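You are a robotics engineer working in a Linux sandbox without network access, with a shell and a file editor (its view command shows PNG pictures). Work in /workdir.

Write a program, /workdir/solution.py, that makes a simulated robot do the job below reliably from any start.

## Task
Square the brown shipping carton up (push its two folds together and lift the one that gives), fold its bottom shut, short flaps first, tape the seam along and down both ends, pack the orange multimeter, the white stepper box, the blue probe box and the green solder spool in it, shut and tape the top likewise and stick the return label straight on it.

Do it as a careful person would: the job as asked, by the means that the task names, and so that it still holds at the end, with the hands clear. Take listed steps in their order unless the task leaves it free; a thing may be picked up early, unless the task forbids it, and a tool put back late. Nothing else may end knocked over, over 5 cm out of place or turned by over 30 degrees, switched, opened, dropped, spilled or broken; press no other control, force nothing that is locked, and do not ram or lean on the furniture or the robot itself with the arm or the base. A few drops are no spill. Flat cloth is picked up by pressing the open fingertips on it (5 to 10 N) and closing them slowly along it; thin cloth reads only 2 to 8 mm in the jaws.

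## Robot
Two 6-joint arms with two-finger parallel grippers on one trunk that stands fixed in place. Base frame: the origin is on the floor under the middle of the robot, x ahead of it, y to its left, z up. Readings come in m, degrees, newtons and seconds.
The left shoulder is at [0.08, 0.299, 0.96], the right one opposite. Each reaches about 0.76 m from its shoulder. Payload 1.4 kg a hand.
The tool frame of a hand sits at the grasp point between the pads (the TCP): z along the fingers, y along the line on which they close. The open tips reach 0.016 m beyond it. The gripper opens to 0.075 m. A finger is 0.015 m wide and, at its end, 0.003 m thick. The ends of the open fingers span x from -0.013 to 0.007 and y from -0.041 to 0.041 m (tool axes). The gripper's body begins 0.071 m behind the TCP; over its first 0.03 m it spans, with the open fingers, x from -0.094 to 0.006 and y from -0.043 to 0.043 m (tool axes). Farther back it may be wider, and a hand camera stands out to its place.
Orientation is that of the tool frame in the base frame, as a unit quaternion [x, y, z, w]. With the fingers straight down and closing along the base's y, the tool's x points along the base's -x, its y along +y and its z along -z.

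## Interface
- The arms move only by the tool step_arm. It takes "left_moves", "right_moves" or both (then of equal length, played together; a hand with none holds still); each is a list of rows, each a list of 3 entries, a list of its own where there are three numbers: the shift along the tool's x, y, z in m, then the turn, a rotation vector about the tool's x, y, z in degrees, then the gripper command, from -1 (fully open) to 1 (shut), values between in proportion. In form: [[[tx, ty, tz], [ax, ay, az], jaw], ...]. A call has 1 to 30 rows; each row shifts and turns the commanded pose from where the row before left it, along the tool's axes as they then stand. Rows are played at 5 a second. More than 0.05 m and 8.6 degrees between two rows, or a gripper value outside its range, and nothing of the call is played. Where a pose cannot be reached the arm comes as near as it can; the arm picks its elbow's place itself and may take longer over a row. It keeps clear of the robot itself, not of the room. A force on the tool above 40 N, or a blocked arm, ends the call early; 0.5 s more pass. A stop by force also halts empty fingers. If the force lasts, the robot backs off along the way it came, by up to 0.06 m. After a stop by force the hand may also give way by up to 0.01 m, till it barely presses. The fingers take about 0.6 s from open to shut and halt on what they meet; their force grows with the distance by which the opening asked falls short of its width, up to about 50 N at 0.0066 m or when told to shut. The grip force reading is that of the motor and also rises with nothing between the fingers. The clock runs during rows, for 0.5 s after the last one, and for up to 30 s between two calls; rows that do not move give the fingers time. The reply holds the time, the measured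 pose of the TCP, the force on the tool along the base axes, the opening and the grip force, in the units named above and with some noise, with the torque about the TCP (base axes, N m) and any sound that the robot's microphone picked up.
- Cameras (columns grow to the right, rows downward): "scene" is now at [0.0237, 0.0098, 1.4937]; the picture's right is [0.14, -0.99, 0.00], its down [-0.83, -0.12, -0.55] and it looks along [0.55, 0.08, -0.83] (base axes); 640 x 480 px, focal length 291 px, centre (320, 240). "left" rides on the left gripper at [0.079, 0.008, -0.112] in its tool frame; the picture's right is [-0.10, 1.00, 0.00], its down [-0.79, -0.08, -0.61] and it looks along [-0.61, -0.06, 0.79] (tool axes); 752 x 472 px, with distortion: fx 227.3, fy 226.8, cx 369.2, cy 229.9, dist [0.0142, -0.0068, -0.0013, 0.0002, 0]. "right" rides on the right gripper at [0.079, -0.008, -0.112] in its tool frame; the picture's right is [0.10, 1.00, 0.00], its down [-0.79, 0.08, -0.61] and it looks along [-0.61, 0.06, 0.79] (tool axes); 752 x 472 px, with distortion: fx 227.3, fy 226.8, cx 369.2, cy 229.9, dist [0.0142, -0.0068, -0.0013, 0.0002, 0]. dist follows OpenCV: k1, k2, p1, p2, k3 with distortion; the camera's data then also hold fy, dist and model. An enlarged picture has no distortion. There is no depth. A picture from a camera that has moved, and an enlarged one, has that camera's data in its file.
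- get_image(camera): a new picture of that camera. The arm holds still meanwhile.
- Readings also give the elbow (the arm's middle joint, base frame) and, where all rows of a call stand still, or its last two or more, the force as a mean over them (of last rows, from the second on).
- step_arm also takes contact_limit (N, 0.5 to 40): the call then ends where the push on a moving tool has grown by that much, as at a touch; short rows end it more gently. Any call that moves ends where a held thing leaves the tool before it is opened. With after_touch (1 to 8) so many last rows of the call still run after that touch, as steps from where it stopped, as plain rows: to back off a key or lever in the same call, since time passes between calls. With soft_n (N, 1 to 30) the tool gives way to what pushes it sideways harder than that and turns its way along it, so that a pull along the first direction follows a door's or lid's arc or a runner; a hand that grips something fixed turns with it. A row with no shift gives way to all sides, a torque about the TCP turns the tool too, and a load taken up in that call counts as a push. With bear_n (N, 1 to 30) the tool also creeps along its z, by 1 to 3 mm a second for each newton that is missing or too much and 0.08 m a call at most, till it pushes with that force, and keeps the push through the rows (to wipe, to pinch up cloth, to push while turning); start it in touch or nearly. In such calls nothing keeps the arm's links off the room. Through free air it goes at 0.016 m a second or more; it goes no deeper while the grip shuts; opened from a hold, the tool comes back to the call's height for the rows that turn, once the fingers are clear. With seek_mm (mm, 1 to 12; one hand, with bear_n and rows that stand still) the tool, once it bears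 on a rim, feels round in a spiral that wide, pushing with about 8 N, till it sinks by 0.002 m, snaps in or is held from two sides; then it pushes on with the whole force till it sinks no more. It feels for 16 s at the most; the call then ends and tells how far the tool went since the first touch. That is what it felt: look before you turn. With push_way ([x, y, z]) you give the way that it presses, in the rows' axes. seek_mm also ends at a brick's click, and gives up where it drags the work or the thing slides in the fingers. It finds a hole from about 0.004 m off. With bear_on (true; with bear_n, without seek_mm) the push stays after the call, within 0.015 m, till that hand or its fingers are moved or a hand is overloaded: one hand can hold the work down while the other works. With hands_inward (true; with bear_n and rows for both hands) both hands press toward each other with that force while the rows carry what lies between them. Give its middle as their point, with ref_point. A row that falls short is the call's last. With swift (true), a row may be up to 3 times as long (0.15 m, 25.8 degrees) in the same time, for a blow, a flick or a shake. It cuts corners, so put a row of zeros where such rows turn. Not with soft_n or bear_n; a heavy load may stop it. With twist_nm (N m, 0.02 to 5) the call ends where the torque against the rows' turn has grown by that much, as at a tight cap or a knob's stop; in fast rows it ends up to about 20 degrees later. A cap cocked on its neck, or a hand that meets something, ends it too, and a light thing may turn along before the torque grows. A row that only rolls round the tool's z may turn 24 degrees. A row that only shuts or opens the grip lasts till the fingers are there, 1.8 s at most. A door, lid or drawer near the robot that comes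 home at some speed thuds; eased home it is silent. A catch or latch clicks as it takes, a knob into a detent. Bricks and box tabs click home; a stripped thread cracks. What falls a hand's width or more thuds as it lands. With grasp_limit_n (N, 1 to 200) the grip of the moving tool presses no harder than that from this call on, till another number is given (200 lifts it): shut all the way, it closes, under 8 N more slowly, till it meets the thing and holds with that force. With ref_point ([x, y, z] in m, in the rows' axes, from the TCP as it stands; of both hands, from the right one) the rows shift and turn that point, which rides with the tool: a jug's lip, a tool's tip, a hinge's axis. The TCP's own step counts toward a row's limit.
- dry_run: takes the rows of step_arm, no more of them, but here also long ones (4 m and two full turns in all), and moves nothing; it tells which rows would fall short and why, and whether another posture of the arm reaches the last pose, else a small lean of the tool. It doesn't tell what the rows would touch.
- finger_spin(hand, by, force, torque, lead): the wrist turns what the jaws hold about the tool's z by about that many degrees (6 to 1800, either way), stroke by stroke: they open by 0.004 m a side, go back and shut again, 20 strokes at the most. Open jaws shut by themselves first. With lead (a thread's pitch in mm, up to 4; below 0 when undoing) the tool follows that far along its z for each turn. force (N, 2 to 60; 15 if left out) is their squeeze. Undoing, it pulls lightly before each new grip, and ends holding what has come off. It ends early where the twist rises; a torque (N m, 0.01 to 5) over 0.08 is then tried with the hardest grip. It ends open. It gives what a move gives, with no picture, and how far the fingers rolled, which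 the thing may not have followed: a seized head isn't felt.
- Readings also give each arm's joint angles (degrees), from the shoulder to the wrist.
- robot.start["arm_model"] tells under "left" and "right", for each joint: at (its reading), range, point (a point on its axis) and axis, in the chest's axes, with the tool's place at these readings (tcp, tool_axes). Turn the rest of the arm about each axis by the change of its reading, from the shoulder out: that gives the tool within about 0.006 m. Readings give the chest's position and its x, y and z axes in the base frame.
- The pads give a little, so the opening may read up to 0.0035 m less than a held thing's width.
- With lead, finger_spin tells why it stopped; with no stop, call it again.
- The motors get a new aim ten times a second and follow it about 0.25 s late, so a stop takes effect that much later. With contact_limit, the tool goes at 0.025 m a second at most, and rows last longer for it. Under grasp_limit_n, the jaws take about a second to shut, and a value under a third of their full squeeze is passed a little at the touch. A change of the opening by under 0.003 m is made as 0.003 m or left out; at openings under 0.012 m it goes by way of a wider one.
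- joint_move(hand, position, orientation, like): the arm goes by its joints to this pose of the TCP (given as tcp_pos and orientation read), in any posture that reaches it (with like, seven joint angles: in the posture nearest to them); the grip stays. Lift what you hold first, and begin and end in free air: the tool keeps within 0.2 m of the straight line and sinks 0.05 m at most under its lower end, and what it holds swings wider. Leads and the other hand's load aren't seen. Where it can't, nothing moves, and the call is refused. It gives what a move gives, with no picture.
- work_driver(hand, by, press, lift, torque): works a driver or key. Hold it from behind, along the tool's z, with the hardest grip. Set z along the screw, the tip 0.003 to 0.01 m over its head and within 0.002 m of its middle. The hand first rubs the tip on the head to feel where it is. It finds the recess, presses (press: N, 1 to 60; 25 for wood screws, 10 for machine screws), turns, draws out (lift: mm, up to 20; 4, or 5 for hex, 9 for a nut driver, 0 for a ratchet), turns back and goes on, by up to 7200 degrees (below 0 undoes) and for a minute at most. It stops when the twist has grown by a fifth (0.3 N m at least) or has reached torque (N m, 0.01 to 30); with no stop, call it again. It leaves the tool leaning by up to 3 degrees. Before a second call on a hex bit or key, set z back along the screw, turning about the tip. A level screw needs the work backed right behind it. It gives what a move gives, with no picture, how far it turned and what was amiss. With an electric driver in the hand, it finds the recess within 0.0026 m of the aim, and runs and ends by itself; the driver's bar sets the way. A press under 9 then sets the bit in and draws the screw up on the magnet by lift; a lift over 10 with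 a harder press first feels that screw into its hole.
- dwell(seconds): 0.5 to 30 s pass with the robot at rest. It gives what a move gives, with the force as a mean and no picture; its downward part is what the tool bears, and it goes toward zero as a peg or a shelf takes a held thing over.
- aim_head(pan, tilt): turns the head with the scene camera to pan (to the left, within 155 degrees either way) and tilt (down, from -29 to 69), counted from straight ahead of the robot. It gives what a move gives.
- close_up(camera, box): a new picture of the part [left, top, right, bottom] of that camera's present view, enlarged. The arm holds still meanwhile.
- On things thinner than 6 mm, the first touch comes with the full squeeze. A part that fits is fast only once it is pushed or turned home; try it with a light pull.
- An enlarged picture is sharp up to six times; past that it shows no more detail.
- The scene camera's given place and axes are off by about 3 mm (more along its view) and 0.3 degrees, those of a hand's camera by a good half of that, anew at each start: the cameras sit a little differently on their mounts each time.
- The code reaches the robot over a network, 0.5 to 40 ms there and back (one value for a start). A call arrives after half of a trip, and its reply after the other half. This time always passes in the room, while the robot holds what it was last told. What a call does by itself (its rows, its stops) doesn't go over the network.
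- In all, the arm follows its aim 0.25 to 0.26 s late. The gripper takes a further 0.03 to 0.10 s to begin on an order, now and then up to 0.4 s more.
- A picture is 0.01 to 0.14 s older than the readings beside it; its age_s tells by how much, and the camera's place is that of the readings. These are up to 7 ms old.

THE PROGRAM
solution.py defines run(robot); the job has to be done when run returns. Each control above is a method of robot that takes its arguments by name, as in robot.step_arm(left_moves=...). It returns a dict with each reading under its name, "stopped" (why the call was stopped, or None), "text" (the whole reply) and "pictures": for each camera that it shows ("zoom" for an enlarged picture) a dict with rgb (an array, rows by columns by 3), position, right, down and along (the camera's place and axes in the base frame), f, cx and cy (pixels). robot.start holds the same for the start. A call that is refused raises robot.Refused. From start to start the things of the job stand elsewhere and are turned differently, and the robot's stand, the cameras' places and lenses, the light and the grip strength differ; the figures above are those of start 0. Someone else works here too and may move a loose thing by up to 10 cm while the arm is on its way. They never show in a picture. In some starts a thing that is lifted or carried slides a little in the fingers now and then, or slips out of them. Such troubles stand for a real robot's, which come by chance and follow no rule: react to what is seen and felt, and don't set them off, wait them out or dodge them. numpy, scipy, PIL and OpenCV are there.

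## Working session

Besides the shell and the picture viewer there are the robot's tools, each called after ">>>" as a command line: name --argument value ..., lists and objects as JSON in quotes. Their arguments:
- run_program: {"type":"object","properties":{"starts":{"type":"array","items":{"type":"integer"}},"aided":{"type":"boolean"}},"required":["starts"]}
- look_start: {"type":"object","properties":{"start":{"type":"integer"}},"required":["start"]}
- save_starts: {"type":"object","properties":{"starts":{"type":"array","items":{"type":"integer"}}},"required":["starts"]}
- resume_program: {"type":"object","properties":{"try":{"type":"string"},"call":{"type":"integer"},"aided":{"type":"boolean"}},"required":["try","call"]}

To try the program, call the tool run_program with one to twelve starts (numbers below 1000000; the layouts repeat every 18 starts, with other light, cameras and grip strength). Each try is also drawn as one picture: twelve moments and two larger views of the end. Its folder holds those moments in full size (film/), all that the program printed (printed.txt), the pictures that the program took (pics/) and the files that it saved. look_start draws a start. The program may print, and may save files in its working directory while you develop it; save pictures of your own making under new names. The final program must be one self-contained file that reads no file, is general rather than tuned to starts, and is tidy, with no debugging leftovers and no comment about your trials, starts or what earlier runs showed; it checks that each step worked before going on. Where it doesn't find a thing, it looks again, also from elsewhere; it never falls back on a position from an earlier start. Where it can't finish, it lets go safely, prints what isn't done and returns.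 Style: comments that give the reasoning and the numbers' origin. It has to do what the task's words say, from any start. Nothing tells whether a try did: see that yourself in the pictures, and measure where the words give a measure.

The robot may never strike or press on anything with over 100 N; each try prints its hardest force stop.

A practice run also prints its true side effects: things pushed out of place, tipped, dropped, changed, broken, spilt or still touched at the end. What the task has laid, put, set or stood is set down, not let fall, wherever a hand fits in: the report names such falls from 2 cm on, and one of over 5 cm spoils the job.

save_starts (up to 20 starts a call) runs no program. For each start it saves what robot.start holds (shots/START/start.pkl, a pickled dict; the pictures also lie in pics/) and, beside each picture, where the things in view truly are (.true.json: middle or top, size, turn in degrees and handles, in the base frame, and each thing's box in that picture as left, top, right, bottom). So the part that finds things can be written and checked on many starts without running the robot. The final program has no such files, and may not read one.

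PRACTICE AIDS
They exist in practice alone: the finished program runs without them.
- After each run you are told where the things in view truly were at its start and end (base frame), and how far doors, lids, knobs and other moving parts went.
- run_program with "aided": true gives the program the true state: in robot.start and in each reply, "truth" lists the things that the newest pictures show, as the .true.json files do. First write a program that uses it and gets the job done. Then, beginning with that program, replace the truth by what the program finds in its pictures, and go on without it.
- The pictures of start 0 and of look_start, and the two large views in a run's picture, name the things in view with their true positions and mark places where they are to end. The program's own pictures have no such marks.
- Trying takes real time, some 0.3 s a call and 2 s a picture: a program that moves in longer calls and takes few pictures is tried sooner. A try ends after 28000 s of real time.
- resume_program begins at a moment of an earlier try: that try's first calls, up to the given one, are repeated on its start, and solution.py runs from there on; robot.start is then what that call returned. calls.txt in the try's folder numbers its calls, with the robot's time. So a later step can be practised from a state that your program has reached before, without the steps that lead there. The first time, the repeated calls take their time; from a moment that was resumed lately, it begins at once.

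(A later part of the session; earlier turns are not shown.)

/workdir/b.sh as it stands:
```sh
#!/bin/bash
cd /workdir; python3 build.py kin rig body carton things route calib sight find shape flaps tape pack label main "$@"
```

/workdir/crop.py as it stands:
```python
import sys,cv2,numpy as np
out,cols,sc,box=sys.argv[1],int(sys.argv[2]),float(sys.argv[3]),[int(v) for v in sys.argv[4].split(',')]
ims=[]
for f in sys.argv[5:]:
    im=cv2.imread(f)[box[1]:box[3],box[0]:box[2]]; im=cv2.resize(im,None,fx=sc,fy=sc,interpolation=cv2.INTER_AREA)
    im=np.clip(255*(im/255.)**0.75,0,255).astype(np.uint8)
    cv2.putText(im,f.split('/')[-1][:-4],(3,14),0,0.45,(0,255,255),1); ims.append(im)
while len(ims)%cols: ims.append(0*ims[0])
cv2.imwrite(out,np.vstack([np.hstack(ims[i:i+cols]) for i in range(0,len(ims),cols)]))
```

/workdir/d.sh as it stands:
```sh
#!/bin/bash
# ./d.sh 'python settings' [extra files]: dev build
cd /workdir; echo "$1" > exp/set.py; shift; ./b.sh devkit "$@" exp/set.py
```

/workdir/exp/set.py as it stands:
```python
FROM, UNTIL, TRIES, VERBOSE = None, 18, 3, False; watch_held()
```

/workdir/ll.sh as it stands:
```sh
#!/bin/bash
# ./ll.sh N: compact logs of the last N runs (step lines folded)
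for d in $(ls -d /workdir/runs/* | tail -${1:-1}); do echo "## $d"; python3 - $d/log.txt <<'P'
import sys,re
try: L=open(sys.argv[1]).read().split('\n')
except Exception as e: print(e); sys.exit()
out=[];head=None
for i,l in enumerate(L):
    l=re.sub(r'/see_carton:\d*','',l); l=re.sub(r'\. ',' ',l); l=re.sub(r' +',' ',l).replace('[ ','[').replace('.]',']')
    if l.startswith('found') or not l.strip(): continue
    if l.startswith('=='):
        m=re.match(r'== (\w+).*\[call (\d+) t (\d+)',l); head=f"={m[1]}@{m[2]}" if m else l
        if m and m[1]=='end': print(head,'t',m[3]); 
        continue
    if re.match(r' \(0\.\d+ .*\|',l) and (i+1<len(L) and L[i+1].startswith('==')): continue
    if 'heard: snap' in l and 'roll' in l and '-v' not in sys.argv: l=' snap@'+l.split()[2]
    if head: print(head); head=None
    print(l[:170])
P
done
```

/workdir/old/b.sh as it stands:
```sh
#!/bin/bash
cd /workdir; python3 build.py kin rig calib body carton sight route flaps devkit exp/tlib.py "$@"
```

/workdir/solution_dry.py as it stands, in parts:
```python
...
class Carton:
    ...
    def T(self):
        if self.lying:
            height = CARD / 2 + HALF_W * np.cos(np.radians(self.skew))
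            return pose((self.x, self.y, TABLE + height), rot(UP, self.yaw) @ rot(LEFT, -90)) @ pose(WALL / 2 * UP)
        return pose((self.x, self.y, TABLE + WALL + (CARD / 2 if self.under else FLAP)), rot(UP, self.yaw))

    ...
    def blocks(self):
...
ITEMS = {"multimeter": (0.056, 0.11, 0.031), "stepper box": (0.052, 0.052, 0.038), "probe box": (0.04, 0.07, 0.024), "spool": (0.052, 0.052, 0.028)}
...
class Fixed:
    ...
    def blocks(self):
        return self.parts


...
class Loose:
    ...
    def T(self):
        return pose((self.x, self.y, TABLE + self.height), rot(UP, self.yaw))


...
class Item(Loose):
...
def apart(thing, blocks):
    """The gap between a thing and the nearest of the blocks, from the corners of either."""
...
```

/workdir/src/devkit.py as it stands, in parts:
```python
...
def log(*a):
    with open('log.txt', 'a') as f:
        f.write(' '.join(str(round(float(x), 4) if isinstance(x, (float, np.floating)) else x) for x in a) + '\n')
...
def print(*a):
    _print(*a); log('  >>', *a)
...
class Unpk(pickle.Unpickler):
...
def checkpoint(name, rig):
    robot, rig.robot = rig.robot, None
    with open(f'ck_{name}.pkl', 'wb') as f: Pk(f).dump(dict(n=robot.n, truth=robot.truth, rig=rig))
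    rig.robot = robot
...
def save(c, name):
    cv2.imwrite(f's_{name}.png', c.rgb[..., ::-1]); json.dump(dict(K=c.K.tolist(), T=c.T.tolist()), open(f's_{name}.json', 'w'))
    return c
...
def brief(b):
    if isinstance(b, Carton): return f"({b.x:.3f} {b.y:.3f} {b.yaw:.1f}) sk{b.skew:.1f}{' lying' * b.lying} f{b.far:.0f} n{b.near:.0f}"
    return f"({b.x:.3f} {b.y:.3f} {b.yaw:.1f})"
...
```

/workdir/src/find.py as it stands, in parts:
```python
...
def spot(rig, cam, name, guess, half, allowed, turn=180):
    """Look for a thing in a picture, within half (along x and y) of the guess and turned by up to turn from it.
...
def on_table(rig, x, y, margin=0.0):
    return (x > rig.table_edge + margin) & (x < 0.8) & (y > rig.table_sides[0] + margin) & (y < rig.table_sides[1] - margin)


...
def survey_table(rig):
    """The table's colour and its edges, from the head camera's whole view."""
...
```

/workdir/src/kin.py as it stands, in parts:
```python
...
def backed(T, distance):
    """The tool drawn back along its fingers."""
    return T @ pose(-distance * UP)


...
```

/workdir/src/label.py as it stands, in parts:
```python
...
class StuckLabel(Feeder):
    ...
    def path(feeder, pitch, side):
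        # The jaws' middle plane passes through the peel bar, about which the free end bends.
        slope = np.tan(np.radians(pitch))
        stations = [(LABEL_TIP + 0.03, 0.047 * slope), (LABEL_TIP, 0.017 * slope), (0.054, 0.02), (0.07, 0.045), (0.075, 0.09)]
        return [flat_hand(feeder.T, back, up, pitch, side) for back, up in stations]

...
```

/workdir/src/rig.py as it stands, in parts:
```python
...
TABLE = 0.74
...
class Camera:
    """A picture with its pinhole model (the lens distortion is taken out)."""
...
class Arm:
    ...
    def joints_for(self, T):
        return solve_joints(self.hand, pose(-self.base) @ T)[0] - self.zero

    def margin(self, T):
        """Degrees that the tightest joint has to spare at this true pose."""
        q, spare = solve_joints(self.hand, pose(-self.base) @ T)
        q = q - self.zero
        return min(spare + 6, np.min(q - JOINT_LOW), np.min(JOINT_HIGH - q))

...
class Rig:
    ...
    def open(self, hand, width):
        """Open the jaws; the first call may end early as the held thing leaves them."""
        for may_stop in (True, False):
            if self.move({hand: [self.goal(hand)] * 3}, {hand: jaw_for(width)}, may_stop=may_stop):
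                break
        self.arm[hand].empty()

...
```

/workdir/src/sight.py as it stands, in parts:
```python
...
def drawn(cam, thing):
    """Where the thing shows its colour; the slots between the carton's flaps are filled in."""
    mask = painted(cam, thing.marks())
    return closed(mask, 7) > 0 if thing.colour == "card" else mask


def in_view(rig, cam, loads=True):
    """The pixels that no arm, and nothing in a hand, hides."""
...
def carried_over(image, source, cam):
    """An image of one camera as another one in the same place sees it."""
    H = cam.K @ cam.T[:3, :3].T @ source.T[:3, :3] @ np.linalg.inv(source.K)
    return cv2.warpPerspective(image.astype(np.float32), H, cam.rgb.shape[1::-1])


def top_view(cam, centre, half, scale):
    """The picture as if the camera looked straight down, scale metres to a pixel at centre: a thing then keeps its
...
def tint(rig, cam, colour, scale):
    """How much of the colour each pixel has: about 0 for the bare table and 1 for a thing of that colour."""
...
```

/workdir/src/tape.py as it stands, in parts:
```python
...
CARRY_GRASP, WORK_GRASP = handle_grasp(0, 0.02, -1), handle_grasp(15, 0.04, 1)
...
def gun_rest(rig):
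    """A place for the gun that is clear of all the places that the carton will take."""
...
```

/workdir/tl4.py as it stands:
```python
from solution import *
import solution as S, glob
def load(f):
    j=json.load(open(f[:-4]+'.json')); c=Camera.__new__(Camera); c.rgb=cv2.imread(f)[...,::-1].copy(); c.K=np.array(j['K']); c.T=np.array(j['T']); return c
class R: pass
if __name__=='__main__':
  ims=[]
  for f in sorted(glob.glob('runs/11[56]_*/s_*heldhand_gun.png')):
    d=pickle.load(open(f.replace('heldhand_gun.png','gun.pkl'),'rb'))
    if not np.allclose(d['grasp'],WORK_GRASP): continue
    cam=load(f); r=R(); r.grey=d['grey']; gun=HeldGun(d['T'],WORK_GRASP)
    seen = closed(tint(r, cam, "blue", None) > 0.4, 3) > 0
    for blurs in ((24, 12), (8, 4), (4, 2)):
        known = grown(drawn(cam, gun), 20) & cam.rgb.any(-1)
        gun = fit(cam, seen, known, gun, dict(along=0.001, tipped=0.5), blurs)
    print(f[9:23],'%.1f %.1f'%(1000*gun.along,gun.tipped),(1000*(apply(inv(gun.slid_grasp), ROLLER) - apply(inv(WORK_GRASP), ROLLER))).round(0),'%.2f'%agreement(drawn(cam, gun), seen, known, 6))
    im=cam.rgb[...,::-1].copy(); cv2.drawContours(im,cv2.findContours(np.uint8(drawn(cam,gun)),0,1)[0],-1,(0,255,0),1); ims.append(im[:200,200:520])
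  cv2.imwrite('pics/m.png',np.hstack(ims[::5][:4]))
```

>>> run_program --starts '[31,32,33,34,35,38]' --aided true

```text
start 31: the program ran to its end; ended at 1889 s after 1016 calls; force stops 0; side effects: none; picture: runs/121_start31/film.png
truly, at the start (base frame, m): brown shipping carton middle [0.537, 0.175, 0.742], turned -90.0 degrees; orange multimeter middle [0.509, 0.4, 0.755], turned -106.0 degrees; brown shipping carton inside top [0.497, 0.175, 0.818], turned -90.0 degrees; white stepper box middle [0.391, 0.542, 0.759], turned 61.0 degrees; blue probe box middle [0.542, 0.482, 0.752], turned 95.0 degrees; green solder spool middle [0.542, -0.31, 0.754], turned -75.0 degrees; return label middle [0.647, 0.41, 0.815], turned -90.0 degrees; brown shipping carton back bottom flap middle [0.453, 0.025, 0.751], turned to 0.0 degrees (shut 90.0, open 0.0); brown shipping carton right bottom flap middle [0.457, -0.01, 0.744], turned to -0.0 degrees (shut 90.0, open 0.0); brown shipping carton left bottom flap middle [0.457, 0.21, 0.748], turned to 0.0 degrees (shut 90.0, open 0.0); brown shipping carton front bottom flap middle [0.453, 0.175, 0.742], turned to 0.0 degrees (shut 90.0, open 0.0); brown shipping carton back wall middle [0.537, 0.025, 0.751], turned to 178.0 degrees (shut 90.0, open 0.0); white sleeve middle [0.449, 0.636, 0.762], turned 90.0 degrees; brown shipping carton left wall middle [0.537, 0.21, 0.748], turned to 2.0 degrees (shut 90.0, open 0.0); white sleeve middle [0.449, 0.662, 0.762], turned 90.0 degrees; white sleeve middle [0.449, 0.688, 0.762], turned 90.0 degrees
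truly, at the end (base frame, m): brown shipping carton middle [0.483, 0.061, 0.787], turned -33.0 degrees; orange multimeter middle [0.431, 0.047, 0.762], turned -124.0 degrees; brown shipping carton inside top [0.441, -0.003, 0.748], turned -33.0 degrees; white stepper box middle [0.396, 0.0, 0.766], turned 58.0 degrees; blue probe box middle [0.518, 0.0, 0.759], turned 56.0 degrees; green solder spool middle [0.469, -0.042, 0.761], turned -21.0 degrees; return label middle [0.463, 0.019, 0.836], turned -124.0 degrees; white sleeve middle [0.449, 0.636, 0.762], turned 90.0 degrees; white sleeve middle [0.449, 0.662, 0.762], turned 90.0 degrees; digit tube middle [0.507, -0.561, 0.778], turned -65.0 degrees; digit tube middle [0.507, -0.515, 0.778], turned -104.0 degrees; white sleeve middle [0.449, 0.688, 0.762], turned 90.0 degrees; digit tube middle [0.507, -0.469, 0.778], turned -82.0 degrees; white sleeve middle [0.449, 0.714, 0.762], turned 90.0 degrees; ball castor middle [0.494, 0.675, 0.765], turned -90.0 degrees; digit tube middle [0.559, -0.561, 0.778], turned -118.0 degrees
truly, parts that move: brown shipping carton back bottom flap turns from 90 (shut) to 0 (open) degrees: 0 at the start, -11.2 to 90.3 on the way, 90 at the end; brown shipping carton right bottom flap turns from 90 (shut) to 0 (open) degrees: -0 at the start, -0 to 130.5 on the way, 89.7 at the end; brown shipping carton left bottom flap turns from 90 (shut) to 0 (open) degrees: 0 at the start, 0 to 128.4 on the way, 89.7 at the end; brown shipping carton front bottom flap turns from 90 (shut) to 0 (open) degrees: 0 at the start, -9 to 90.3 on the way, 90 at the end; brown shipping carton back wall turns from 90 (shut) to 0 (open) degrees: 178 at the start, 45 to 178 on the way, 92.6 at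 the end; brown shipping carton left wall turns from 90 (shut) to 0 (open) degrees: 2 at the start, 2 to 135 on the way, 87.4 at the end; brown shipping carton left top flap turns from 90 (shut) to 0 (open) degrees: 0 at the start, 0 to 115.3 on the way, 90 at the end; brown shipping carton front top flap turns from 90 (shut) to 0 (open) degrees: 0 at the start, -7 to 90.3 on the way, 90.3 at the end
the label is 1.4 degrees off the seam

start 32: the program ran to its end; ended at 101 s after 96 calls; force stops 0; side effects: none; picture: runs/121_start32/film.png
truly, at the start (base frame, m): brown shipping carton middle [0.487, -0.029, 0.742], turned -80.0 degrees; orange multimeter middle [0.541, 0.323, 0.755], turned 102.0 degrees; brown shipping carton inside top [0.448, -0.036, 0.818], turned -80.0 degrees; white stepper box middle [0.422, 0.196, 0.759], turned 138.0 degrees; blue probe box middle [0.529, 0.183, 0.752], turned 104.0 degrees; green solder spool middle [0.523, -0.553, 0.754], turned -2.0 degrees; return label middle [0.657, 0.189, 0.815], turned -89.0 degrees; brown shipping carton back bottom flap middle [0.431, -0.191, 0.751], turned to 0.0 degrees (shut 90.0, open 0.0); brown shipping carton front bottom flap middle [0.405, -0.044, 0.742], turned to 0.0 degrees (shut 90.0, open 0.0); brown shipping carton back wall middle [0.514, -0.177, 0.751], turned to 178.0 degrees (shut 90.0, open 0.0); brown shipping carton left bottom flap middle [0.402, -0.009, 0.748], turned to 0.0 degrees (shut 90.0, open 0.0); brown shipping carton left wall middle [0.481, 0.006, 0.748], turned to 2.0 degrees (shut 90.0, open 0.0); brown shipping carton back top flap middle [0.596, -0.162, 0.751], turned to 0.0 degrees (shut 90.0, open 0.0); white sleeve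 middle [0.449, 0.436, 0.762], turned 90.0 degrees; brown shipping carton front top flap middle [0.57, -0.014, 0.742], turned to 0.0 degrees (shut 90.0, open 0.0); white sleeve middle [0.449, 0.462, 0.762], turned 90.0 degrees
truly, at the end (base frame, m): brown shipping carton middle [0.487, -0.029, 0.742], turned -80.0 degrees; orange multimeter middle [0.541, 0.323, 0.755], turned 102.0 degrees; brown shipping carton inside top [0.448, -0.036, 0.818], turned -80.0 degrees; white stepper box middle [0.422, 0.196, 0.759], turned 138.0 degrees; blue probe box middle [0.529, 0.183, 0.752], turned 104.0 degrees; green solder spool middle [0.523, -0.553, 0.754], turned -2.0 degrees; return label middle [0.657, 0.189, 0.815], turned -89.0 degrees; red thumb nut middle [0.408, 0.584, 0.746], turned -90.0 degrees; red thumb nut middle [0.408, 0.64, 0.746], turned -90.0 degrees; white sleeve middle [0.449, 0.514, 0.762], turned 90.0 degrees; white sleeve middle [0.449, 0.488, 0.762], turned 90.0 degrees; white sleeve middle [0.449, 0.462, 0.762], turned 90.0 degrees; red thumb nut middle [0.459, 0.584, 0.746], turned -90.0 degrees; white sleeve middle [0.449, 0.436, 0.762], turned 90.0 degrees; red thumb nut middle [0.459, 0.64, 0.746], turned -90.0 degrees; ball castor middle [0.494, 0.475, 0.765], turned -90.0 degrees
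truly, parts that move: brown shipping carton back bottom flap turns from 90 (shut) to 0 (open) degrees: 0 at the start, 0 to 0 on the way, 0 at the end; brown shipping carton front bottom flap turns from 90 (shut) to 0 (open) degrees: 0 at the start, 0 to 0 on the way, 0 at the end; brown shipping carton back wall turns from 90 (shut) to 0 (open) degrees: 178 at the start, 178 to 178 on the way, 178 at the end; brown shipping carton left bottom flap turns from 90 (shut) to 0 (open) degrees: 0 at the start, 0 to 0 on the way, 0 at the end; brown shipping carton left wall turns from 90 (shut) to 0 (open) degrees: 2 at the start, 2 to 2 on the way, 2 at the end; brown shipping carton back top flap turns from 90 (shut) to 0 (open) degrees: 0 at the start, 0 to 0 on the way, 0 at the end; brown shipping carton front top flap turns from 90 (shut) to 0 (open) degrees: 0 at the start, 0 to 0 on the way, 0 at the end; brown shipping carton left top flap turns from 90 (shut) to 0 (open) degrees: 0 at the start, 0 to 0 on the way, 0 at the end

start 33: the program ran to its end; ended at 1828 s after 983 calls; force stops 0; side effects: none; picture: runs/121_start33/film.png
truly, at the start (base frame, m): brown shipping carton middle [0.463, 0.083, 0.742], turned -77.0 degrees; orange multimeter middle [0.463, 0.374, 0.755], turned 133.0 degrees; brown shipping carton inside top [0.424, 0.074, 0.818], turned -77.0 degrees; white stepper box middle [0.575, 0.403, 0.759], turned -24.0 degrees; blue probe box middle [0.464, 0.484, 0.752], turned -74.0 degrees; green solder spool middle [0.451, -0.361, 0.754], turned -99.0 degrees; return label middle [0.724, 0.352, 0.815], turned -96.0 degrees; digit tube middle [0.507, -0.519, 0.778], turned -82.0 degrees; digit tube middle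 [0.507, -0.565, 0.778], turned -104.0 degrees; digit tube middle [0.559, -0.519, 0.778], turned -95.0 degrees; digit tube middle [0.507, -0.611, 0.778], turned -65.0 degrees; tube rack middle [0.533, -0.565, 0.748], turned -90.0 degrees; digit tube middle [0.559, -0.565, 0.778], turned -78.0 degrees; white sleeve middle [0.449, 0.586, 0.762], turned 90.0 degrees; white sleeve middle [0.449, 0.612, 0.762], turned 90.0 degrees; blue tape gun middle [0.561, -0.261, 0.769], turned 10.0 degrees
truly, at the end (base frame, m): brown shipping carton middle [0.494, 0.041, 0.787], turned -35.0 degrees; orange multimeter middle [0.447, 0.027, 0.762], turned 56.0 degrees; brown shipping carton inside top [0.45, -0.021, 0.748], turned -35.0 degrees; white stepper box middle [0.41, -0.017, 0.766], turned 54.0 degrees; blue probe box middle [0.528, -0.028, 0.759], turned 56.0 degrees; return label middle [0.472, 0.003, 0.835], turned -125.0 degrees; white sleeve middle [0.449, 0.586, 0.762], turned 90.0 degrees; white sleeve middle [0.449, 0.612, 0.762], turned 90.0 degrees; white sleeve middle [0.449, 0.638, 0.762], turned 90.0 degrees; white sleeve middle [0.449, 0.664, 0.762], turned 90.0 degrees; digit tube middle [0.507, -0.565, 0.778], turned -104.0 degrees; digit tube middle [0.507, -0.519, 0.778], turned -82.0 degrees; digit tube middle [0.507, -0.611, 0.778], turned -65.0 degrees; ball castor middle [0.494, 0.625, 0.765], turned -90.0 degrees; red thumb nut middle [0.408, 0.734, 0.746], turned -90.0 degrees; digit tube middle [0.559, -0.565, 0.778], turned -78.0 degrees
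truly, parts that move: brown shipping carton right bottom flap turns from 90 (shut) to 0 (open) degrees: -0 at the start, -0 to 128.9 on the way, 89.7 at the end; brown shipping carton left wall turns from 90 (shut) to 0 (open) degrees: 2 at the start, 2 to 135 on the way, 87.8 at the end; brown shipping carton left bottom flap turns from 90 (shut) to 0 (open) degrees: 0 at the start, 0 to 129.2 on the way, 89.7 at the end; brown shipping carton left top flap turns from 90 (shut) to 0 (open) degrees: 0 at the start, 0 to 115.2 on the way, 89.9 at the end; brown shipping carton front bottom flap turns from 90 (shut) to 0 (open) degrees: 0 at the start, -13.7 to 90.3 on the way, 90 at the end; brown shipping carton front top flap turns from 90 (shut) to 0 (open) degrees: 0 at the start, -9.2 to 90.3 on the way, 90.3 at the end; brown shipping carton back wall turns from 90 (shut) to 0 (open) degrees: 178 at the start, 45 to 178 on the way, 92.2 at the end; brown shipping carton back top flap turns from 90 (shut) to 0 (open) degrees: 0 at the start, -1.4 to 90 on the way, 89.8 at the end
the label is 0.1 degrees off the seam

start 34: the program ran to its end; ended at 1953 s after 1088 calls; force stops 0; side effects: none; picture: runs/121_start34/film.png
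truly, at the start (base frame, m): brown shipping carton middle [0.426, 0.045, 0.742], turned -75.0 degrees; orange multimeter middle [0.426, 0.27, 0.755], turned -3.0 degrees; brown shipping carton inside top [0.388, 0.034, 0.818], turned -75.0 degrees; white stepper box middle [0.437, 0.407, 0.759], turned -50.0 degrees; blue probe box middle [0.519, 0.393, 0.752], turned 3.0 degrees; green solder spool middle [0.546, -0.408, 0.754], turned -83.0 degrees; return label middle [0.592, 0.302, 0.815], turned -90.0 degrees; brown shipping carton back bottom flap middle [0.385, -0.122, 0.751], turned to 0.0 degrees (shut 90.0, open 0.0); brown shipping carton front bottom flap middle [0.346, 0.023, 0.742], turned to 0.0 degrees (shut 90.0, open 0.0); brown shipping carton left bottom flap middle [0.34, 0.058, 0.748], turned to 0.0 degrees (shut 90.0, open 0.0); brown shipping carton back wall middle [0.466, -0.1, 0.751], turned to 178.0 degrees (shut 90.0, open 0.0); brown shipping carton left wall middle [0.417, 0.079, 0.748], turned to 2.0 degrees (shut 90.0, open 0.0); white sleeve middle [0.399, 0.536, 0.762], turned 90.0 degrees; white sleeve middle [0.399, 0.562, 0.762], turned 90.0 degrees; white sleeve middle [0.399, 0.588, 0.762], turned 90.0 degrees; white sleeve middle [0.399, 0.614, 0.762], turned 90.0 degrees
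truly, at the end (base frame, m): brown shipping carton middle [0.472, 0.042, 0.787], turned -37.0 degrees; orange multimeter middle [0.425, 0.027, 0.762], turned 53.0 degrees; brown shipping carton inside top [0.427, -0.019, 0.748], turned -37.0 degrees; white stepper box middle [0.387, -0.014, 0.766], turned -37.0 degrees; blue probe box middle [0.501, -0.028, 0.759], turned 52.0 degrees; green solder spool middle [0.451, -0.061, 0.761], turned -29.0 degrees; return label middle [0.451, 0.003, 0.835], turned -127.0 degrees; white sleeve middle [0.399, 0.562, 0.762], turned 90.0 degrees; white sleeve middle [0.399, 0.536, 0.762], turned 90.0 degrees; white sleeve middle [0.399, 0.588, 0.762], turned 90.0 degrees; white sleeve middle [0.399, 0.614, 0.762], turned 90.0 degrees; digit tube middle [0.457, -0.569, 0.778], turned -82.0 degrees; digit tube middle [0.457, -0.615, 0.778], turned -104.0 degrees; red thumb nut middle [0.358, 0.684, 0.746], turned -90.0 degrees; ball castor middle [0.444, 0.575, 0.765], turned -90.0 degrees; digit tube middle [0.457, -0.661, 0.778], turned -65.0 degrees
truly, parts that move: brown shipping carton back bottom flap turns from 90 (shut) to 0 (open) degrees: 0 at the start, -7.9 to 90.3 on the way, 90 at the end; brown shipping carton front bottom flap turns from 90 (shut) to 0 (open) degrees: 0 at the start, -4.9 to 90.3 on the way, 90 at the end; brown shipping carton left bottom flap turns from 90 (shut) to 0 (open) degrees: 0 at the start, 0 to 129.3 on the way, 89.7 at the end; brown shipping carton back wall turns from 90 (shut) to 0 (open) degrees: 178 at the start, 45 to 178 on the way, 92.6 at the end; brown shipping carton left wall turns from 90 (shut) to 0 (open) degrees: 2 at the start, 2 to 135 on the way, 87.4 at the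 end; brown shipping carton left top flap turns from 90 (shut) to 0 (open) degrees: 0 at the start, 0 to 116.3 on the way, 89.9 at the end; brown shipping carton front top flap turns from 90 (shut) to 0 (open) degrees: 0 at the start, -8.7 to 90.3 on the way, 90.2 at the end; brown shipping carton back top flap turns from 90 (shut) to 0 (open) degrees: 0 at the start, -1.7 to 90.3 on the way, 90.2 at the end
the label is 0.7 degrees off the seam
mishap: the gun does not stay in its place
mishap: the gun does not stay in its place

start 35: the program ran to its end; ended at 324 s after 202 calls; force stops 0; side effects: pc gun is still touched; picture: runs/121_start35/film.png
truly, at the start (base frame, m): brown shipping carton middle [0.374, 0.185, 0.742], turned -87.0 degrees; orange multimeter middle [0.343, 0.406, 0.755], turned -92.0 degrees; brown shipping carton inside top [0.335, 0.183, 0.818], turned -87.0 degrees; white stepper box middle [0.407, 0.505, 0.759], turned -20.0 degrees; blue probe box middle [0.318, 0.504, 0.752], turned 161.0 degrees; green solder spool middle [0.494, -0.331, 0.754], turned 20.0 degrees; return label middle [0.55, 0.41, 0.815], turned -88.0 degrees; brown shipping carton back bottom flap middle [0.298, 0.031, 0.751], turned to 0.0 degrees (shut 90.0, open 0.0); brown shipping carton back wall middle [0.382, 0.035, 0.751], turned to 178.0 degrees (shut 90.0, open 0.0); brown shipping carton front bottom flap middle [0.291, 0.181, 0.742], turned to 0.0 degrees (shut 90.0, open 0.0); brown shipping carton left bottom flap middle [0.293, 0.216, 0.748], turned to 0.0 degrees (shut 90.0, open 0.0); brown shipping carton back top flap middle [0.465, 0.039, 0.751], turned to 0.0 degrees (shut 90.0, open 0.0); white sleeve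 middle [0.349, 0.636, 0.762], turned 90.0 degrees; brown shipping carton left wall middle [0.373, 0.22, 0.748], turned to 2.0 degrees (shut 90.0, open 0.0); white sleeve middle [0.349, 0.662, 0.762], turned 90.0 degrees; ball castor middle [0.394, 0.675, 0.765], turned -90.0 degrees
truly, at the end (base frame, m): brown shipping carton middle [0.35, 0.0, 0.861], turned -90.0 degrees; orange multimeter middle [0.343, 0.406, 0.755], turned -92.0 degrees; brown shipping carton inside top [0.427, 0.0, 0.901], turned -90.0 degrees; white stepper box middle [0.407, 0.505, 0.759], turned -20.0 degrees; blue probe box middle [0.318, 0.504, 0.752], turned 161.0 degrees; green solder spool middle [0.494, -0.331, 0.754], turned 20.0 degrees; return label middle [0.55, 0.41, 0.815], turned -88.0 degrees; blue tape gun middle [0.505, -0.212, 0.884], turned -3.0 degrees; brown shipping carton right wall middle [0.427, -0.12, 0.861], turned to 83.8 degrees (shut 90.0, open 0.0); brown shipping carton right bottom flap middle [0.427, -0.12, 0.941], turned to -0.0 degrees (shut 90.0, open 0.0); brown shipping carton right top flap middle [0.427, -0.12, 0.782], turned to -0.0 degrees (shut 90.0, open 0.0); brown shipping carton back wall middle [0.503, -0.016, 0.861], turned to 96.2 degrees (shut 90.0, open 0.0); brown shipping carton back bottom flap middle [0.503, -0.016, 0.945], turned to 0.3 degrees (shut 90.0, open 0.0); brown shipping carton back top flap middle [0.503, -0.016, 0.778], turned to -0.0 degrees (shut 90.0, open 0.0); brown shipping carton front bottom flap middle [0.35, 0.0, 0.945], turned to 0.4 degrees (shut 90.0, open 0.0); brown shipping carton front top flap middle [0.351, 0.0, 0.778], turned to 1.4 degrees (shut 90.0, open 0.0)
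truly, parts that move: brown shipping carton back bottom flap turns from 90 (shut) to 0 (open) degrees: 0 at the start, -10.5 to 0.3 on the way, 0.3 at the end; brown shipping carton back wall turns from 90 (shut) to 0 (open) degrees: 178 at the start, 45 to 178 on the way, 96.2 at the end; brown shipping carton front bottom flap turns from 90 (shut) to 0 (open) degrees: 0 at the start, 0 to 0.4 on the way, 0.4 at the end; brown shipping carton left bottom flap turns from 90 (shut) to 0 (open) degrees: 0 at the start, 0 to 2 on the way, 1.3 at the end; brown shipping carton back top flap turns from 90 (shut) to 0 (open) degrees: 0 at the start, 0 to 0 on the way, -0 at the end; brown shipping carton left wall turns from 90 (shut) to 0 (open) degrees: 2 at the start, 2 to 135 on the way, 83.8 at the end; brown shipping carton front top flap turns from 90 (shut) to 0 (open) degrees: 0 at the start, 0 to 1.4 on the way, 1.4 at the end; brown shipping carton left top flap turns from 90 (shut) to 0 (open) degrees: 0 at the start, 0 to 0 on the way, 0 at the end
mishap: the right arm finds no free way

start 38: the program ran to its end; ended at 1851 s after 992 calls; force stops 1, the hardest at 40 N; side effects: none; picture: runs/121_start38/film.png
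truly, at the start (base frame, m): brown shipping carton middle [0.487, 0.125, 0.742], turned -90.0 degrees; orange multimeter middle [0.402, 0.387, 0.755], turned -80.0 degrees; brown shipping carton inside top [0.447, 0.125, 0.818], turned -90.0 degrees; white stepper box middle [0.437, 0.481, 0.759], turned -81.0 degrees; blue probe box middle [0.517, 0.331, 0.752], turned -179.0 degrees; green solder spool middle [0.492, -0.36, 0.754], turned -75.0 degrees; return label middle [0.597, 0.36, 0.815], turned -90.0 degrees; brown shipping carton back bottom flap middle [0.403, -0.025, 0.751], turned to 0.0 degrees (shut 90.0, open 0.0); brown shipping carton right bottom flap middle [0.407, -0.06, 0.744], turned to -0.0 degrees (shut 90.0, open 0.0); white sleeve middle [0.399, 0.612, 0.762], turned 90.0 degrees; white sleeve middle [0.399, 0.586, 0.762], turned 90.0 degrees; white sleeve middle [0.399, 0.638, 0.762], turned 90.0 degrees; white sleeve middle [0.399, 0.664, 0.762], turned 90.0 degrees; red thumb nut middle [0.358, 0.734, 0.746], turned -90.0 degrees; brown shipping carton front bottom flap middle [0.403, 0.125, 0.742], turned to 0.0 degrees (shut 90.0, open 0.0); ball castor middle [0.444, 0.625, 0.765], turned -90.0 degrees
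truly, at the end (base frame, m): brown shipping carton middle [0.479, 0.055, 0.787], turned -35.0 degrees; orange multimeter middle [0.432, 0.036, 0.762], turned -123.0 degrees; brown shipping carton inside top [0.435, -0.009, 0.748], turned -35.0 degrees; white stepper box middle [0.402, -0.01, 0.765], turned -32.0 degrees; blue probe box middle [0.51, -0.014, 0.759], turned 55.0 degrees; green solder spool middle [0.462, -0.051, 0.761], turned 21.0 degrees; return label middle [0.456, 0.013, 0.835], turned -125.0 degrees; white sleeve middle [0.399, 0.586, 0.762], turned 90.0 degrees; digit tube middle [0.457, -0.565, 0.778], turned -104.0 degrees; digit tube middle [0.457, -0.519, 0.778], turned -82.0 degrees; white sleeve middle [0.399, 0.612, 0.762], turned 90.0 degrees; digit tube middle [0.457, -0.611, 0.778], turned -65.0 degrees; white sleeve middle [0.399, 0.638, 0.762], turned 90.0 degrees; white sleeve middle [0.399, 0.664, 0.762], turned 90.0 degrees; ball castor middle [0.444, 0.625, 0.765], turned -90.0 degrees; digit tube middle [0.509, -0.565, 0.778], turned -78.0 degrees
truly, parts that move: brown shipping carton back bottom flap turns from 90 (shut) to 0 (open) degrees: 0 at the start, -11.8 to 90.3 on the way, 90 at the end; brown shipping carton right bottom flap turns from 90 (shut) to 0 (open) degrees: -0 at the start, -0 to 129.1 on the way, 89.7 at the end; brown shipping carton front bottom flap turns from 90 (shut) to 0 (open) degrees: 0 at the start, -15.6 to 90.3 on the way, 90 at the end; brown shipping carton back wall turns from 90 (shut) to 0 (open) degrees: 178 at the start, 45 to 178 on the way, 92.6 at the end; brown shipping carton left bottom flap turns from 90 (shut) to 0 (open) degrees: 0 at the start, 0 to 130.6 on the way, 89.7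 at the end; brown shipping carton left wall turns from 90 (shut) to 0 (open) degrees: 2 at the start, 2 to 135 on the way, 87.4 at the end; brown shipping carton back top flap turns from 90 (shut) to 0 (open) degrees: 0 at the start, -4.7 to 90.3 on the way, 90.2 at the end; brown shipping carton left top flap turns from 90 (shut) to 0 (open) degrees: 0 at the start, 0 to 116 on the way, 89.9 at the end
the label is 1.2 degrees off the seam
```

```bash
cd /workdir; ./ll.sh 6 | grep -v "snap@draw_strip:1904\|^=[0-9]*@[0-9]*$" | cut -c1-190; grep found runs/121_start3[25]/log.txt | cut -c1-420
```

```text
## /workdir/runs/121_start31
 gun 344 [1 0 -6]
 gun 827 [-0 0 -3]
 label 894 [-2 1] 0.5
 see 989 see_stuck_label:2216 (0.456 -0.027 55.9) sk2.4 f90 n85 -> (0.437 -0.008 57.2) sk2.4 f90 n85 | [0.483, 0.061, 0.787] y-33 t90 
 >> the label is 1.4 degrees off the seam
=end@1016 t 1888
## /workdir/runs/121_start32
FAILED: a pose is out of the left arm's reach
## /workdir/runs/121_start33
 see 229 crease_short:1643 (0.451 0.007 0.0) sk-12.1 f0 n0 -> (0.437 0.012 -1.8) sk-2.3 f0 n0 | [0.363, 0.019, 0.861] y-91 t90 
 gun 340 [2 0 -4]
 gun 793 [-5 0 11]
 label 859 [3 2] -0.0
 see 954 see_stuck_label:2216 (0.460 -0.034 53.9) sk2.0 f90 n82 -> (0.448 -0.024 54.7) sk2.0 f90 n82 | [0.494, 0.041, 0.787] y-35 t90 
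 >> the label is 0.1 degrees off the seam
=end@983 t 1827
## /workdir/runs/121_start34
 gun 346 [-3 0 13]
 gun 820 [-2 0 7]
 NOTE 845 draw_strip:1899/roll:1870 heard: rip, snap, rip
 label 882 [-4 1] 0.0
 see 977 see_stuck_label:2216 (0.441 -0.034 53.0) sk2.2 f90 n83 -> (0.426 -0.020 53.7) sk2.2 f90 n83 | [0.472, 0.042, 0.787] y-37 t90 
 >> the label is 0.7 degrees off the seam
 >> mishap: the gun does not stay in its place
 at mishap [1019] l: p[0.231 0.561 1.076] miss[-8.6 1.3 15.8] F[2 1 1] w0.0062 r: p[0.308 -0.392 0.829] miss[12.2 -4.8 2.8] F[-0 2 -2] w0.0478
 [0.472, 0.042, 0.787] y-37 t90 
 again gun 1026 see_again:2523 (0.292 -0.390 41.9) (0.281 -0.400 40.0)
 >> mishap: the gun does not stay in its place
 at mishap [1061] l: p[0.23 0.56 1.076] miss[-9.7 0.9 16.4] F[1 1 -1] w0.0062 r: p[0.31 -0.39 0.834] miss[13.3 -2.8 7.6] F[-1 -0 -2] w0.0478
 [0.472, 0.042, 0.787] y-37 t90 
=end@1088 t 1952
## /workdir/runs/121_start35
 >> mishap: the right arm finds no free way
 at mishap [198] l: p[0.239 0.561 1.072] miss[-0.4 1.4 12 ] F[1 0 -2] w0.0 r: p[0.437 -0.222 0.801] miss[-0.9 -1.9 -6.9] F[0 1 -9] w0.0217
 [0.35, 0.0, 0.861] y-90 t90 
FAILED: the right arm finds no free way
## /workdir/runs/121_start38
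 STOPPED call 141 square_up:1439 stopped in row 3 (left hand): the force on the tool passed its limit at 40 N (the readings are from after the 
 see 165 square_up:1476 (0.473 0.012 2.4) sk-6.0 lying f0 n0 -> (0.492 0.022 7.2) sk-4.8 lying f0 n0 | [0.501, 0.028, 0.742] y-83 t0 
 gun 346 [3 0 -4]
 NOTE 396 hover:1289/travel:744 right hand out of reach, approached as far as the arm can: r
 gun 806 [0 0 -1]
 NOTE 831 draw_strip:1899/roll:1870 heard: rip, snap, rip
 label 870 [2 1] 0.9
 see 965 see_stuck_label:2216 (0.443 -0.028 55.6) sk1.8 f90 n83 -> (0.428 -0.010 56.1) sk1.8 f90 n83 | [0.479, 0.055, 0.787] y-35 t90 
 >> the label is 1.2 degrees off the seam
=end@992 t 1850
runs/121_start35/log.txt:found {'leaflet': '(0.597 0.118 -0.2)', 'carton': '(0.379 0.114 3.1) sk-88.0 lying f0 n0', 'gun': '(0.418 -0.219 -3.0)', 'feeder': '(0.551 0.417 2.3)', 'multimeter': '(0.342 0.413 -90.9)', 'stepper box': '(0.407 0.513 -20.3)', 'probe box': '(0.317 0.512 -19.1)', 'spool': '(0.494 -0.327 0.0)'} edge 0.246
```

```bash
cd /workdir && ls runs/121_start32/pics/*.png | sed 's/.*\///' | tail -22 | tr '\n' ' '; R=runs/121_start3; python3 crop.py pics/m.png 4 0.55 0,0,640,480 $(ls ${R}2/pics/*zoom.png | tail -3) $(ls ${R}2/pics/*scene.png | tail -1) ${R}5/s_0199_mishap.png ${R}4/s_1020_mishap.png ${R}4/s_1021_mishap_right.png $(ls ${R}1/s_*step17.png)
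```

```text
081_zoom.png 085_zoom.png 086_zoom.png 087_zoom.png 088_zoom.png 089_zoom.png 091_zoom.png 092_zoom.png 094_zoom.png 095_zoom.png 096_zoom.png 097_zoom.png 098_zoom.png 099_zoom.png 101_zoom.png 102_zoom.png 103_zoom.png 104_zoom.png 105_zoom.png 106_zoom.png 107_zoom.png 108_zoom.png Traceback (most recent call last):
  File "/workdir/crop.py", line 9, in <module>
    cv2.imwrite(out,np.vstack([np.hstack(ims[i:i+cols]) for i in range(0,len(ims),cols)]))
                               ~~~~~~~~~^^^^^^^^^^^^^^^
    return _nx.concatenate(arrs, 1, dtype=dtype, casting=casting)
           ~~~~~~~~~~~~~~~^^^^^^^^^^^^^^^^^^^^^^^^^^^^^^^^^^^^^^^
ValueError: all the input array dimensions except for the concatenation axis must match exactly, but along dimension 0, the array at index 0 has size 264 and the array at index 2 has size 260
```

```bash
cd /workdir && cat > mt.py <<'E'
"""mt.py cols width files: montage to pics/m.png"""
import sys,cv2,numpy as np,os
cols,w=int(sys.argv[1]),int(sys.argv[2]); ims=[]
for f in sys.argv[3:]:
    im=cv2.imread(f); im=cv2.resize(im,(w,int(im.shape[0]*w/im.shape[1])),interpolation=cv2.INTER_AREA); o=np.zeros((w*3//4,w,3),np.uint8); o[:min(len(im),len(o))]=im[:len(o)]
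    cv2.putText(o,os.path.basename(os.path.dirname(f))[-2:]+os.path.basename(f)[:-4],(2,12),0,0.45,(0,255,255)); ims.append(o)
ims+=[0*ims[0]]*(-len(ims)%cols)
cv2.imwrite('/workdir/pics/m.png',np.vstack([np.hstack(ims[i:i+cols]) for i in range(0,len(ims),cols)]))
E
R=runs/121_start3; python3 mt.py 4 350 ${R}2/pics/10[5678]_zoom.png ${R}5/s_0199_mishap.png ${R}4/s_1020_mishap.png ${R}4/s_1021_mishap_right.png $(ls ${R}1/s_*step17.png)
```

```text
(no output)
```

View /workdir/pics/m.png

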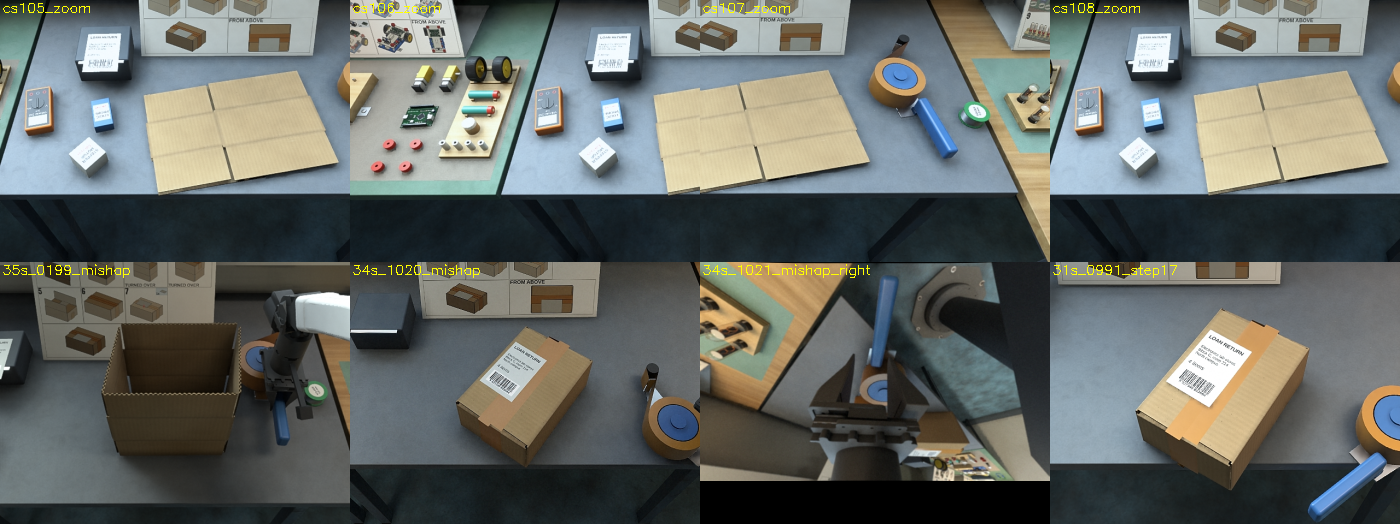

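```bash
cd /workdir && ls runs/121_start32/pics/*.png | sed 's/.*\///' | grep -n scene | tr '\n' ' '; cat > tl7.py <<'E'
from tl4 import *
def pic(f):
    j=json.load(open(f[:-4]+'.json')); j['rgb']=cv2.imread(f)[...,::-1]; return Camera(j)
def still(run):
    rig=Unpk(open('runs/121_start31/ck_0.pkl','rb')).load()['rig']; rig.world={}
    rig.overview=pic(sorted(glob.glob(run+'/pics/*scene.png'))[-1]); survey_table(rig); return rig
if __name__=='__main__':
    rig=still('runs/121_start32'); print(rig.grey,rig.table_edge,rig.table_sides)
    for f,y in (('106',0.36),('108',0.02)):
      cam=pic(f'runs/121_start32/pics/{f}_zoom.png')
      for name in ITEMS:
        t,a=spot(rig,cam,name,Item(0.5,y,0,name,ITEMS[name]),0.27,lambda x,y:on_table(rig,x,y,-0.02)); print(name,brief(t),round(a,2))
    t=Item(0.422,0.196,48,'stepper box',ITEMS['stepper box'])
    view=top_view(cam,(t.x,t.y,TABLE+0.038),0.07,0.0008); ti=tint(rig,view,'white',0.0008)
    print(np.median(ti[drawn(view,t)]),np.median(ti[~drawn(view,t)]))
    cv2.imwrite('pics/m.png',cv2.resize(np.hstack([np.uint8(view.rgb[...,::-1]),cv2.cvtColor(np.uint8(np.clip(128+200*ti,0,255)),8)]),None,fx=1.5,fy=1.5))
E
python3 tl7.py
cat > tl8.py <<'E'
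from tl4 import *
rig=Unpk(open('runs/121_start35/ck_3.pkl','rb')).load()['rig']
print(brief(rig.world['carton']), 'rest',brief(gun_rest(rig)))
gun=rig.world['gun']; print(apart(gun,rig.world['carton'].blocks()))
rig=Unpk(open('runs/121_start34/ck_18.pkl','rb')).load()['rig']
gun=rig.world['gun']; print(brief(gun),rig.table_edge)
for g in (CARRY_GRASP,WORK_GRASP):
  for b in (0,0.06): print(rig.arm['right'].joints_for(backed(gun.T@g,b)).round(0),round(rig.arm['right'].margin(backed(gun.T@g,b))))
E
python3 tl8.py; sed -n '996,1019p' runs/121_start34/calls.txt | cut -d' ' -f4 | tr '\n' ' '
```

```text
3:000_scene.png 4:004_scene.png 28:078_scene.png [108.036 126.218 137.799] 0.35200000000000004 [np.float64(-0.5960000000000001), np.float64(0.378)]
multimeter (0.539 0.318 -77.0) 0.86
stepper box (0.421 0.191 -41.7) 1.0
probe box (0.528 0.178 -76.0) 0.95
spool (0.369 0.402 0.0) 0.09
multimeter (0.539 0.325 -81.0) 0.0
stepper box (0.421 0.191 -41.8) 0.99
probe box (0.528 0.177 -75.9) 0.97
spool (0.336 0.018 0.0) 0.0
0.8486004 0.39685118
(0.427 -0.005 0.1) sk-6.3 f0 n0 rest (0.300 -0.200 -100.0)
0.0295767193048782
(0.281 -0.400 40.1) 0.3040000000000001
[-13.  23. 132.  24.  90. -51.] 43
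[-13.  13. 128.  39.  90. -51.] 47
[-35.  19. 146.  10.  76. 107.] 11
[-39.   5. 143.  28.  76. 103.] 15
step_arm step_arm get_image step_arm step_arm step_arm step_arm step_arm get_image step_arm step_arm step_arm get_image step_arm step_arm step_arm get_image step_arm step_arm step_arm step_arm step_arm get_image step_arm 
```

```bash
cd /workdir && tail -28 runs/121_start32/calls.txt | cut -d' ' -f4 | uniq -c | tr '\n' ' '; cat > tl9.py <<'E'
from tl7 import *
rig=still('runs/121_start32')
cam=pic('runs/121_start32/pics/107_zoom.png'); name='spool'
t,a=spot(rig,cam,name,Item(0.5,-0.34,0,name,ITEMS[name]),0.27,lambda x,y:on_table(rig,x,y,-0.02)); print(name,brief(t),round(a,2))
t=Item(0.523,-0.553,0,name,ITEMS[name])
view=top_view(cam,(t.x,t.y,TABLE+0.028),0.07,0.0008); ti=tint(rig,view,'green',0.0008)
im=np.uint8(view.rgb[...,::-1]).copy(); cv2.drawContours(im,cv2.findContours(np.uint8(drawn(view,t)),1,1)[0],-1,(0,0,255),1)
cv2.imwrite('pics/m.png',cv2.resize(np.hstack([im,cv2.cvtColor(np.uint8(np.clip(200*ti,0,255)),8),cv2.cvtColor(np.uint8(255*carried_over(in_view(rig,cam),cam,view)),8)]),None,fx=1.3,fy=1.3))
E
python3 tl9.py
```

```text
      1 joint_move       1 get_image       3 close_up       2 step_arm      21 close_up spool (0.525 -0.561 0.0) 0.75
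```

View /workdir/pics/m.png

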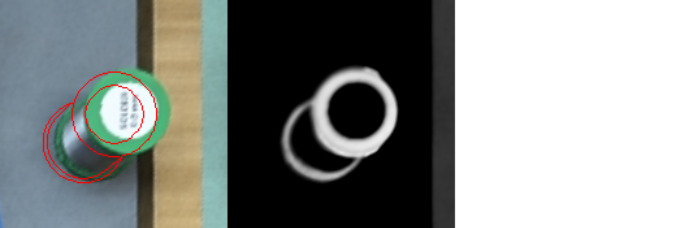

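```bash
cd /workdir && cat > exp/one.py <<'E'
_spot=spot
def spot(rig,cam,name,*a):
    t,g=_spot(rig,cam,name,*a)
    if name=='spool':
        log('spot',name,brief(t),round(g,2)); save(cam,f'{rig.robot.n:04d}_spool'); checkpoint('x',rig)
    return t,g
E
./d.sh 'FROM, UNTIL, TRIES, VERBOSE = None, -1, 1, False' exp/one.py
```

```text
(no output)
```

>>> run_program --starts '[32]' --aided true

```text
start 32: the program ran to its end; ended at 96 s after 96 calls; force stops 0; side effects: none; picture: runs/122_start32/film.png
truly, at the start (base frame, m): brown shipping carton middle [0.487, -0.029, 0.742], turned -80.0 degrees; orange multimeter middle [0.541, 0.323, 0.755], turned 102.0 degrees; brown shipping carton inside top [0.448, -0.036, 0.818], turned -80.0 degrees; white stepper box middle [0.422, 0.196, 0.759], turned 138.0 degrees; blue probe box middle [0.529, 0.183, 0.752], turned 104.0 degrees; green solder spool middle [0.523, -0.553, 0.754], turned -2.0 degrees; return label middle [0.657, 0.189, 0.815], turned -89.0 degrees; brown shipping carton back bottom flap middle [0.431, -0.191, 0.751], turned to 0.0 degrees (shut 90.0, open 0.0); brown shipping carton front bottom flap middle [0.405, -0.044, 0.742], turned to 0.0 degrees (shut 90.0, open 0.0); brown shipping carton back wall middle [0.514, -0.177, 0.751], turned to 178.0 degrees (shut 90.0, open 0.0); brown shipping carton left bottom flap middle [0.402, -0.009, 0.748], turned to 0.0 degrees (shut 90.0, open 0.0); brown shipping carton left wall middle [0.481, 0.006, 0.748], turned to 2.0 degrees (shut 90.0, open 0.0); brown shipping carton back top flap middle [0.596, -0.162, 0.751], turned to 0.0 degrees (shut 90.0, open 0.0); white sleeve middle [0.449, 0.436, 0.762],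 turned 90.0 degrees; brown shipping carton front top flap middle [0.57, -0.014, 0.742], turned to 0.0 degrees (shut 90.0, open 0.0); white sleeve middle [0.449, 0.462, 0.762], turned 90.0 degrees
truly, at the end (base frame, m): brown shipping carton middle [0.487, -0.029, 0.742], turned -80.0 degrees; orange multimeter middle [0.541, 0.323, 0.755], turned 102.0 degrees; brown shipping carton inside top [0.448, -0.036, 0.818], turned -80.0 degrees; white stepper box middle [0.422, 0.196, 0.759], turned 138.0 degrees; blue probe box middle [0.529, 0.183, 0.752], turned 104.0 degrees; green solder spool middle [0.523, -0.553, 0.754], turned -2.0 degrees; return label middle [0.657, 0.189, 0.815], turned -89.0 degrees; red thumb nut middle [0.408, 0.584, 0.746], turned -90.0 degrees; red thumb nut middle [0.408, 0.64, 0.746], turned -90.0 degrees; white sleeve middle [0.449, 0.514, 0.762], turned 90.0 degrees; white sleeve middle [0.449, 0.488, 0.762], turned 90.0 degrees; white sleeve middle [0.449, 0.462, 0.762], turned 90.0 degrees; red thumb nut middle [0.459, 0.584, 0.746], turned -90.0 degrees; white sleeve middle [0.449, 0.436, 0.762], turned 90.0 degrees; red thumb nut middle [0.459, 0.64, 0.746], turned -90.0 degrees; ball castor middle [0.494, 0.475, 0.765], turned -90.0 degrees
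truly, parts that move: brown shipping carton back bottom flap turns from 90 (shut) to 0 (open) degrees: 0 at the start, 0 to 0 on the way, 0 at the end; brown shipping carton front bottom flap turns from 90 (shut) to 0 (open) degrees: 0 at the start, 0 to 0 on the way, 0 at the end; brown shipping carton back wall turns from 90 (shut) to 0 (open) degrees: 178 at the start, 178 to 178 on the way, 178 at the end; brown shipping carton left bottom flap turns from 90 (shut) to 0 (open) degrees: 0 at the start, 0 to 0 on the way, 0 at the end; brown shipping carton left wall turns from 90 (shut) to 0 (open) degrees: 2 at the start, 2 to 2 on the way, 2 at the end; brown shipping carton back top flap turns from 90 (shut) to 0 (open) degrees: 0 at the start, 0 to 0 on the way, 0 at the end; brown shipping carton front top flap turns from 90 (shut) to 0 (open) degrees: 0 at the start, 0 to 0 on the way, 0 at the end; brown shipping carton left top flap turns from 90 (shut) to 0 (open) degrees: 0 at the start, 0 to 0 on the way, 0 at the end
```

```bash
cd /workdir && cut -c1-300 runs/122_start32/log.txt | head -8
```

```text
spot spool (0.362 0.403 0.0) 0.07
spot spool (0.517 -0.557 0.0) 0.77
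spot spool (0.330 0.020 0.0) 0.0
found {'leaflet': '(0.701 -0.107 0.6)', 'carton': '(0.494 -0.111 11.1) sk-88.0 lying f0 n0', 'gun': '(0.476 -0.452 10.6)', 'feeder': '(0.646 0.184 2.0)', 'multimeter': '(0.531 0.317 -77.1)', 'stepper box': '(0.413 0.191 -41.6)', 'probe box': '(0.519 0.178 -75.9)', 'spool': '(0.517 -0.557 0.0)'} edge
Traceback (most recent call last):
  File "solution.py", line 2451, in run
    try: trial(robot)
         ~~~~~^^^^^^^
```

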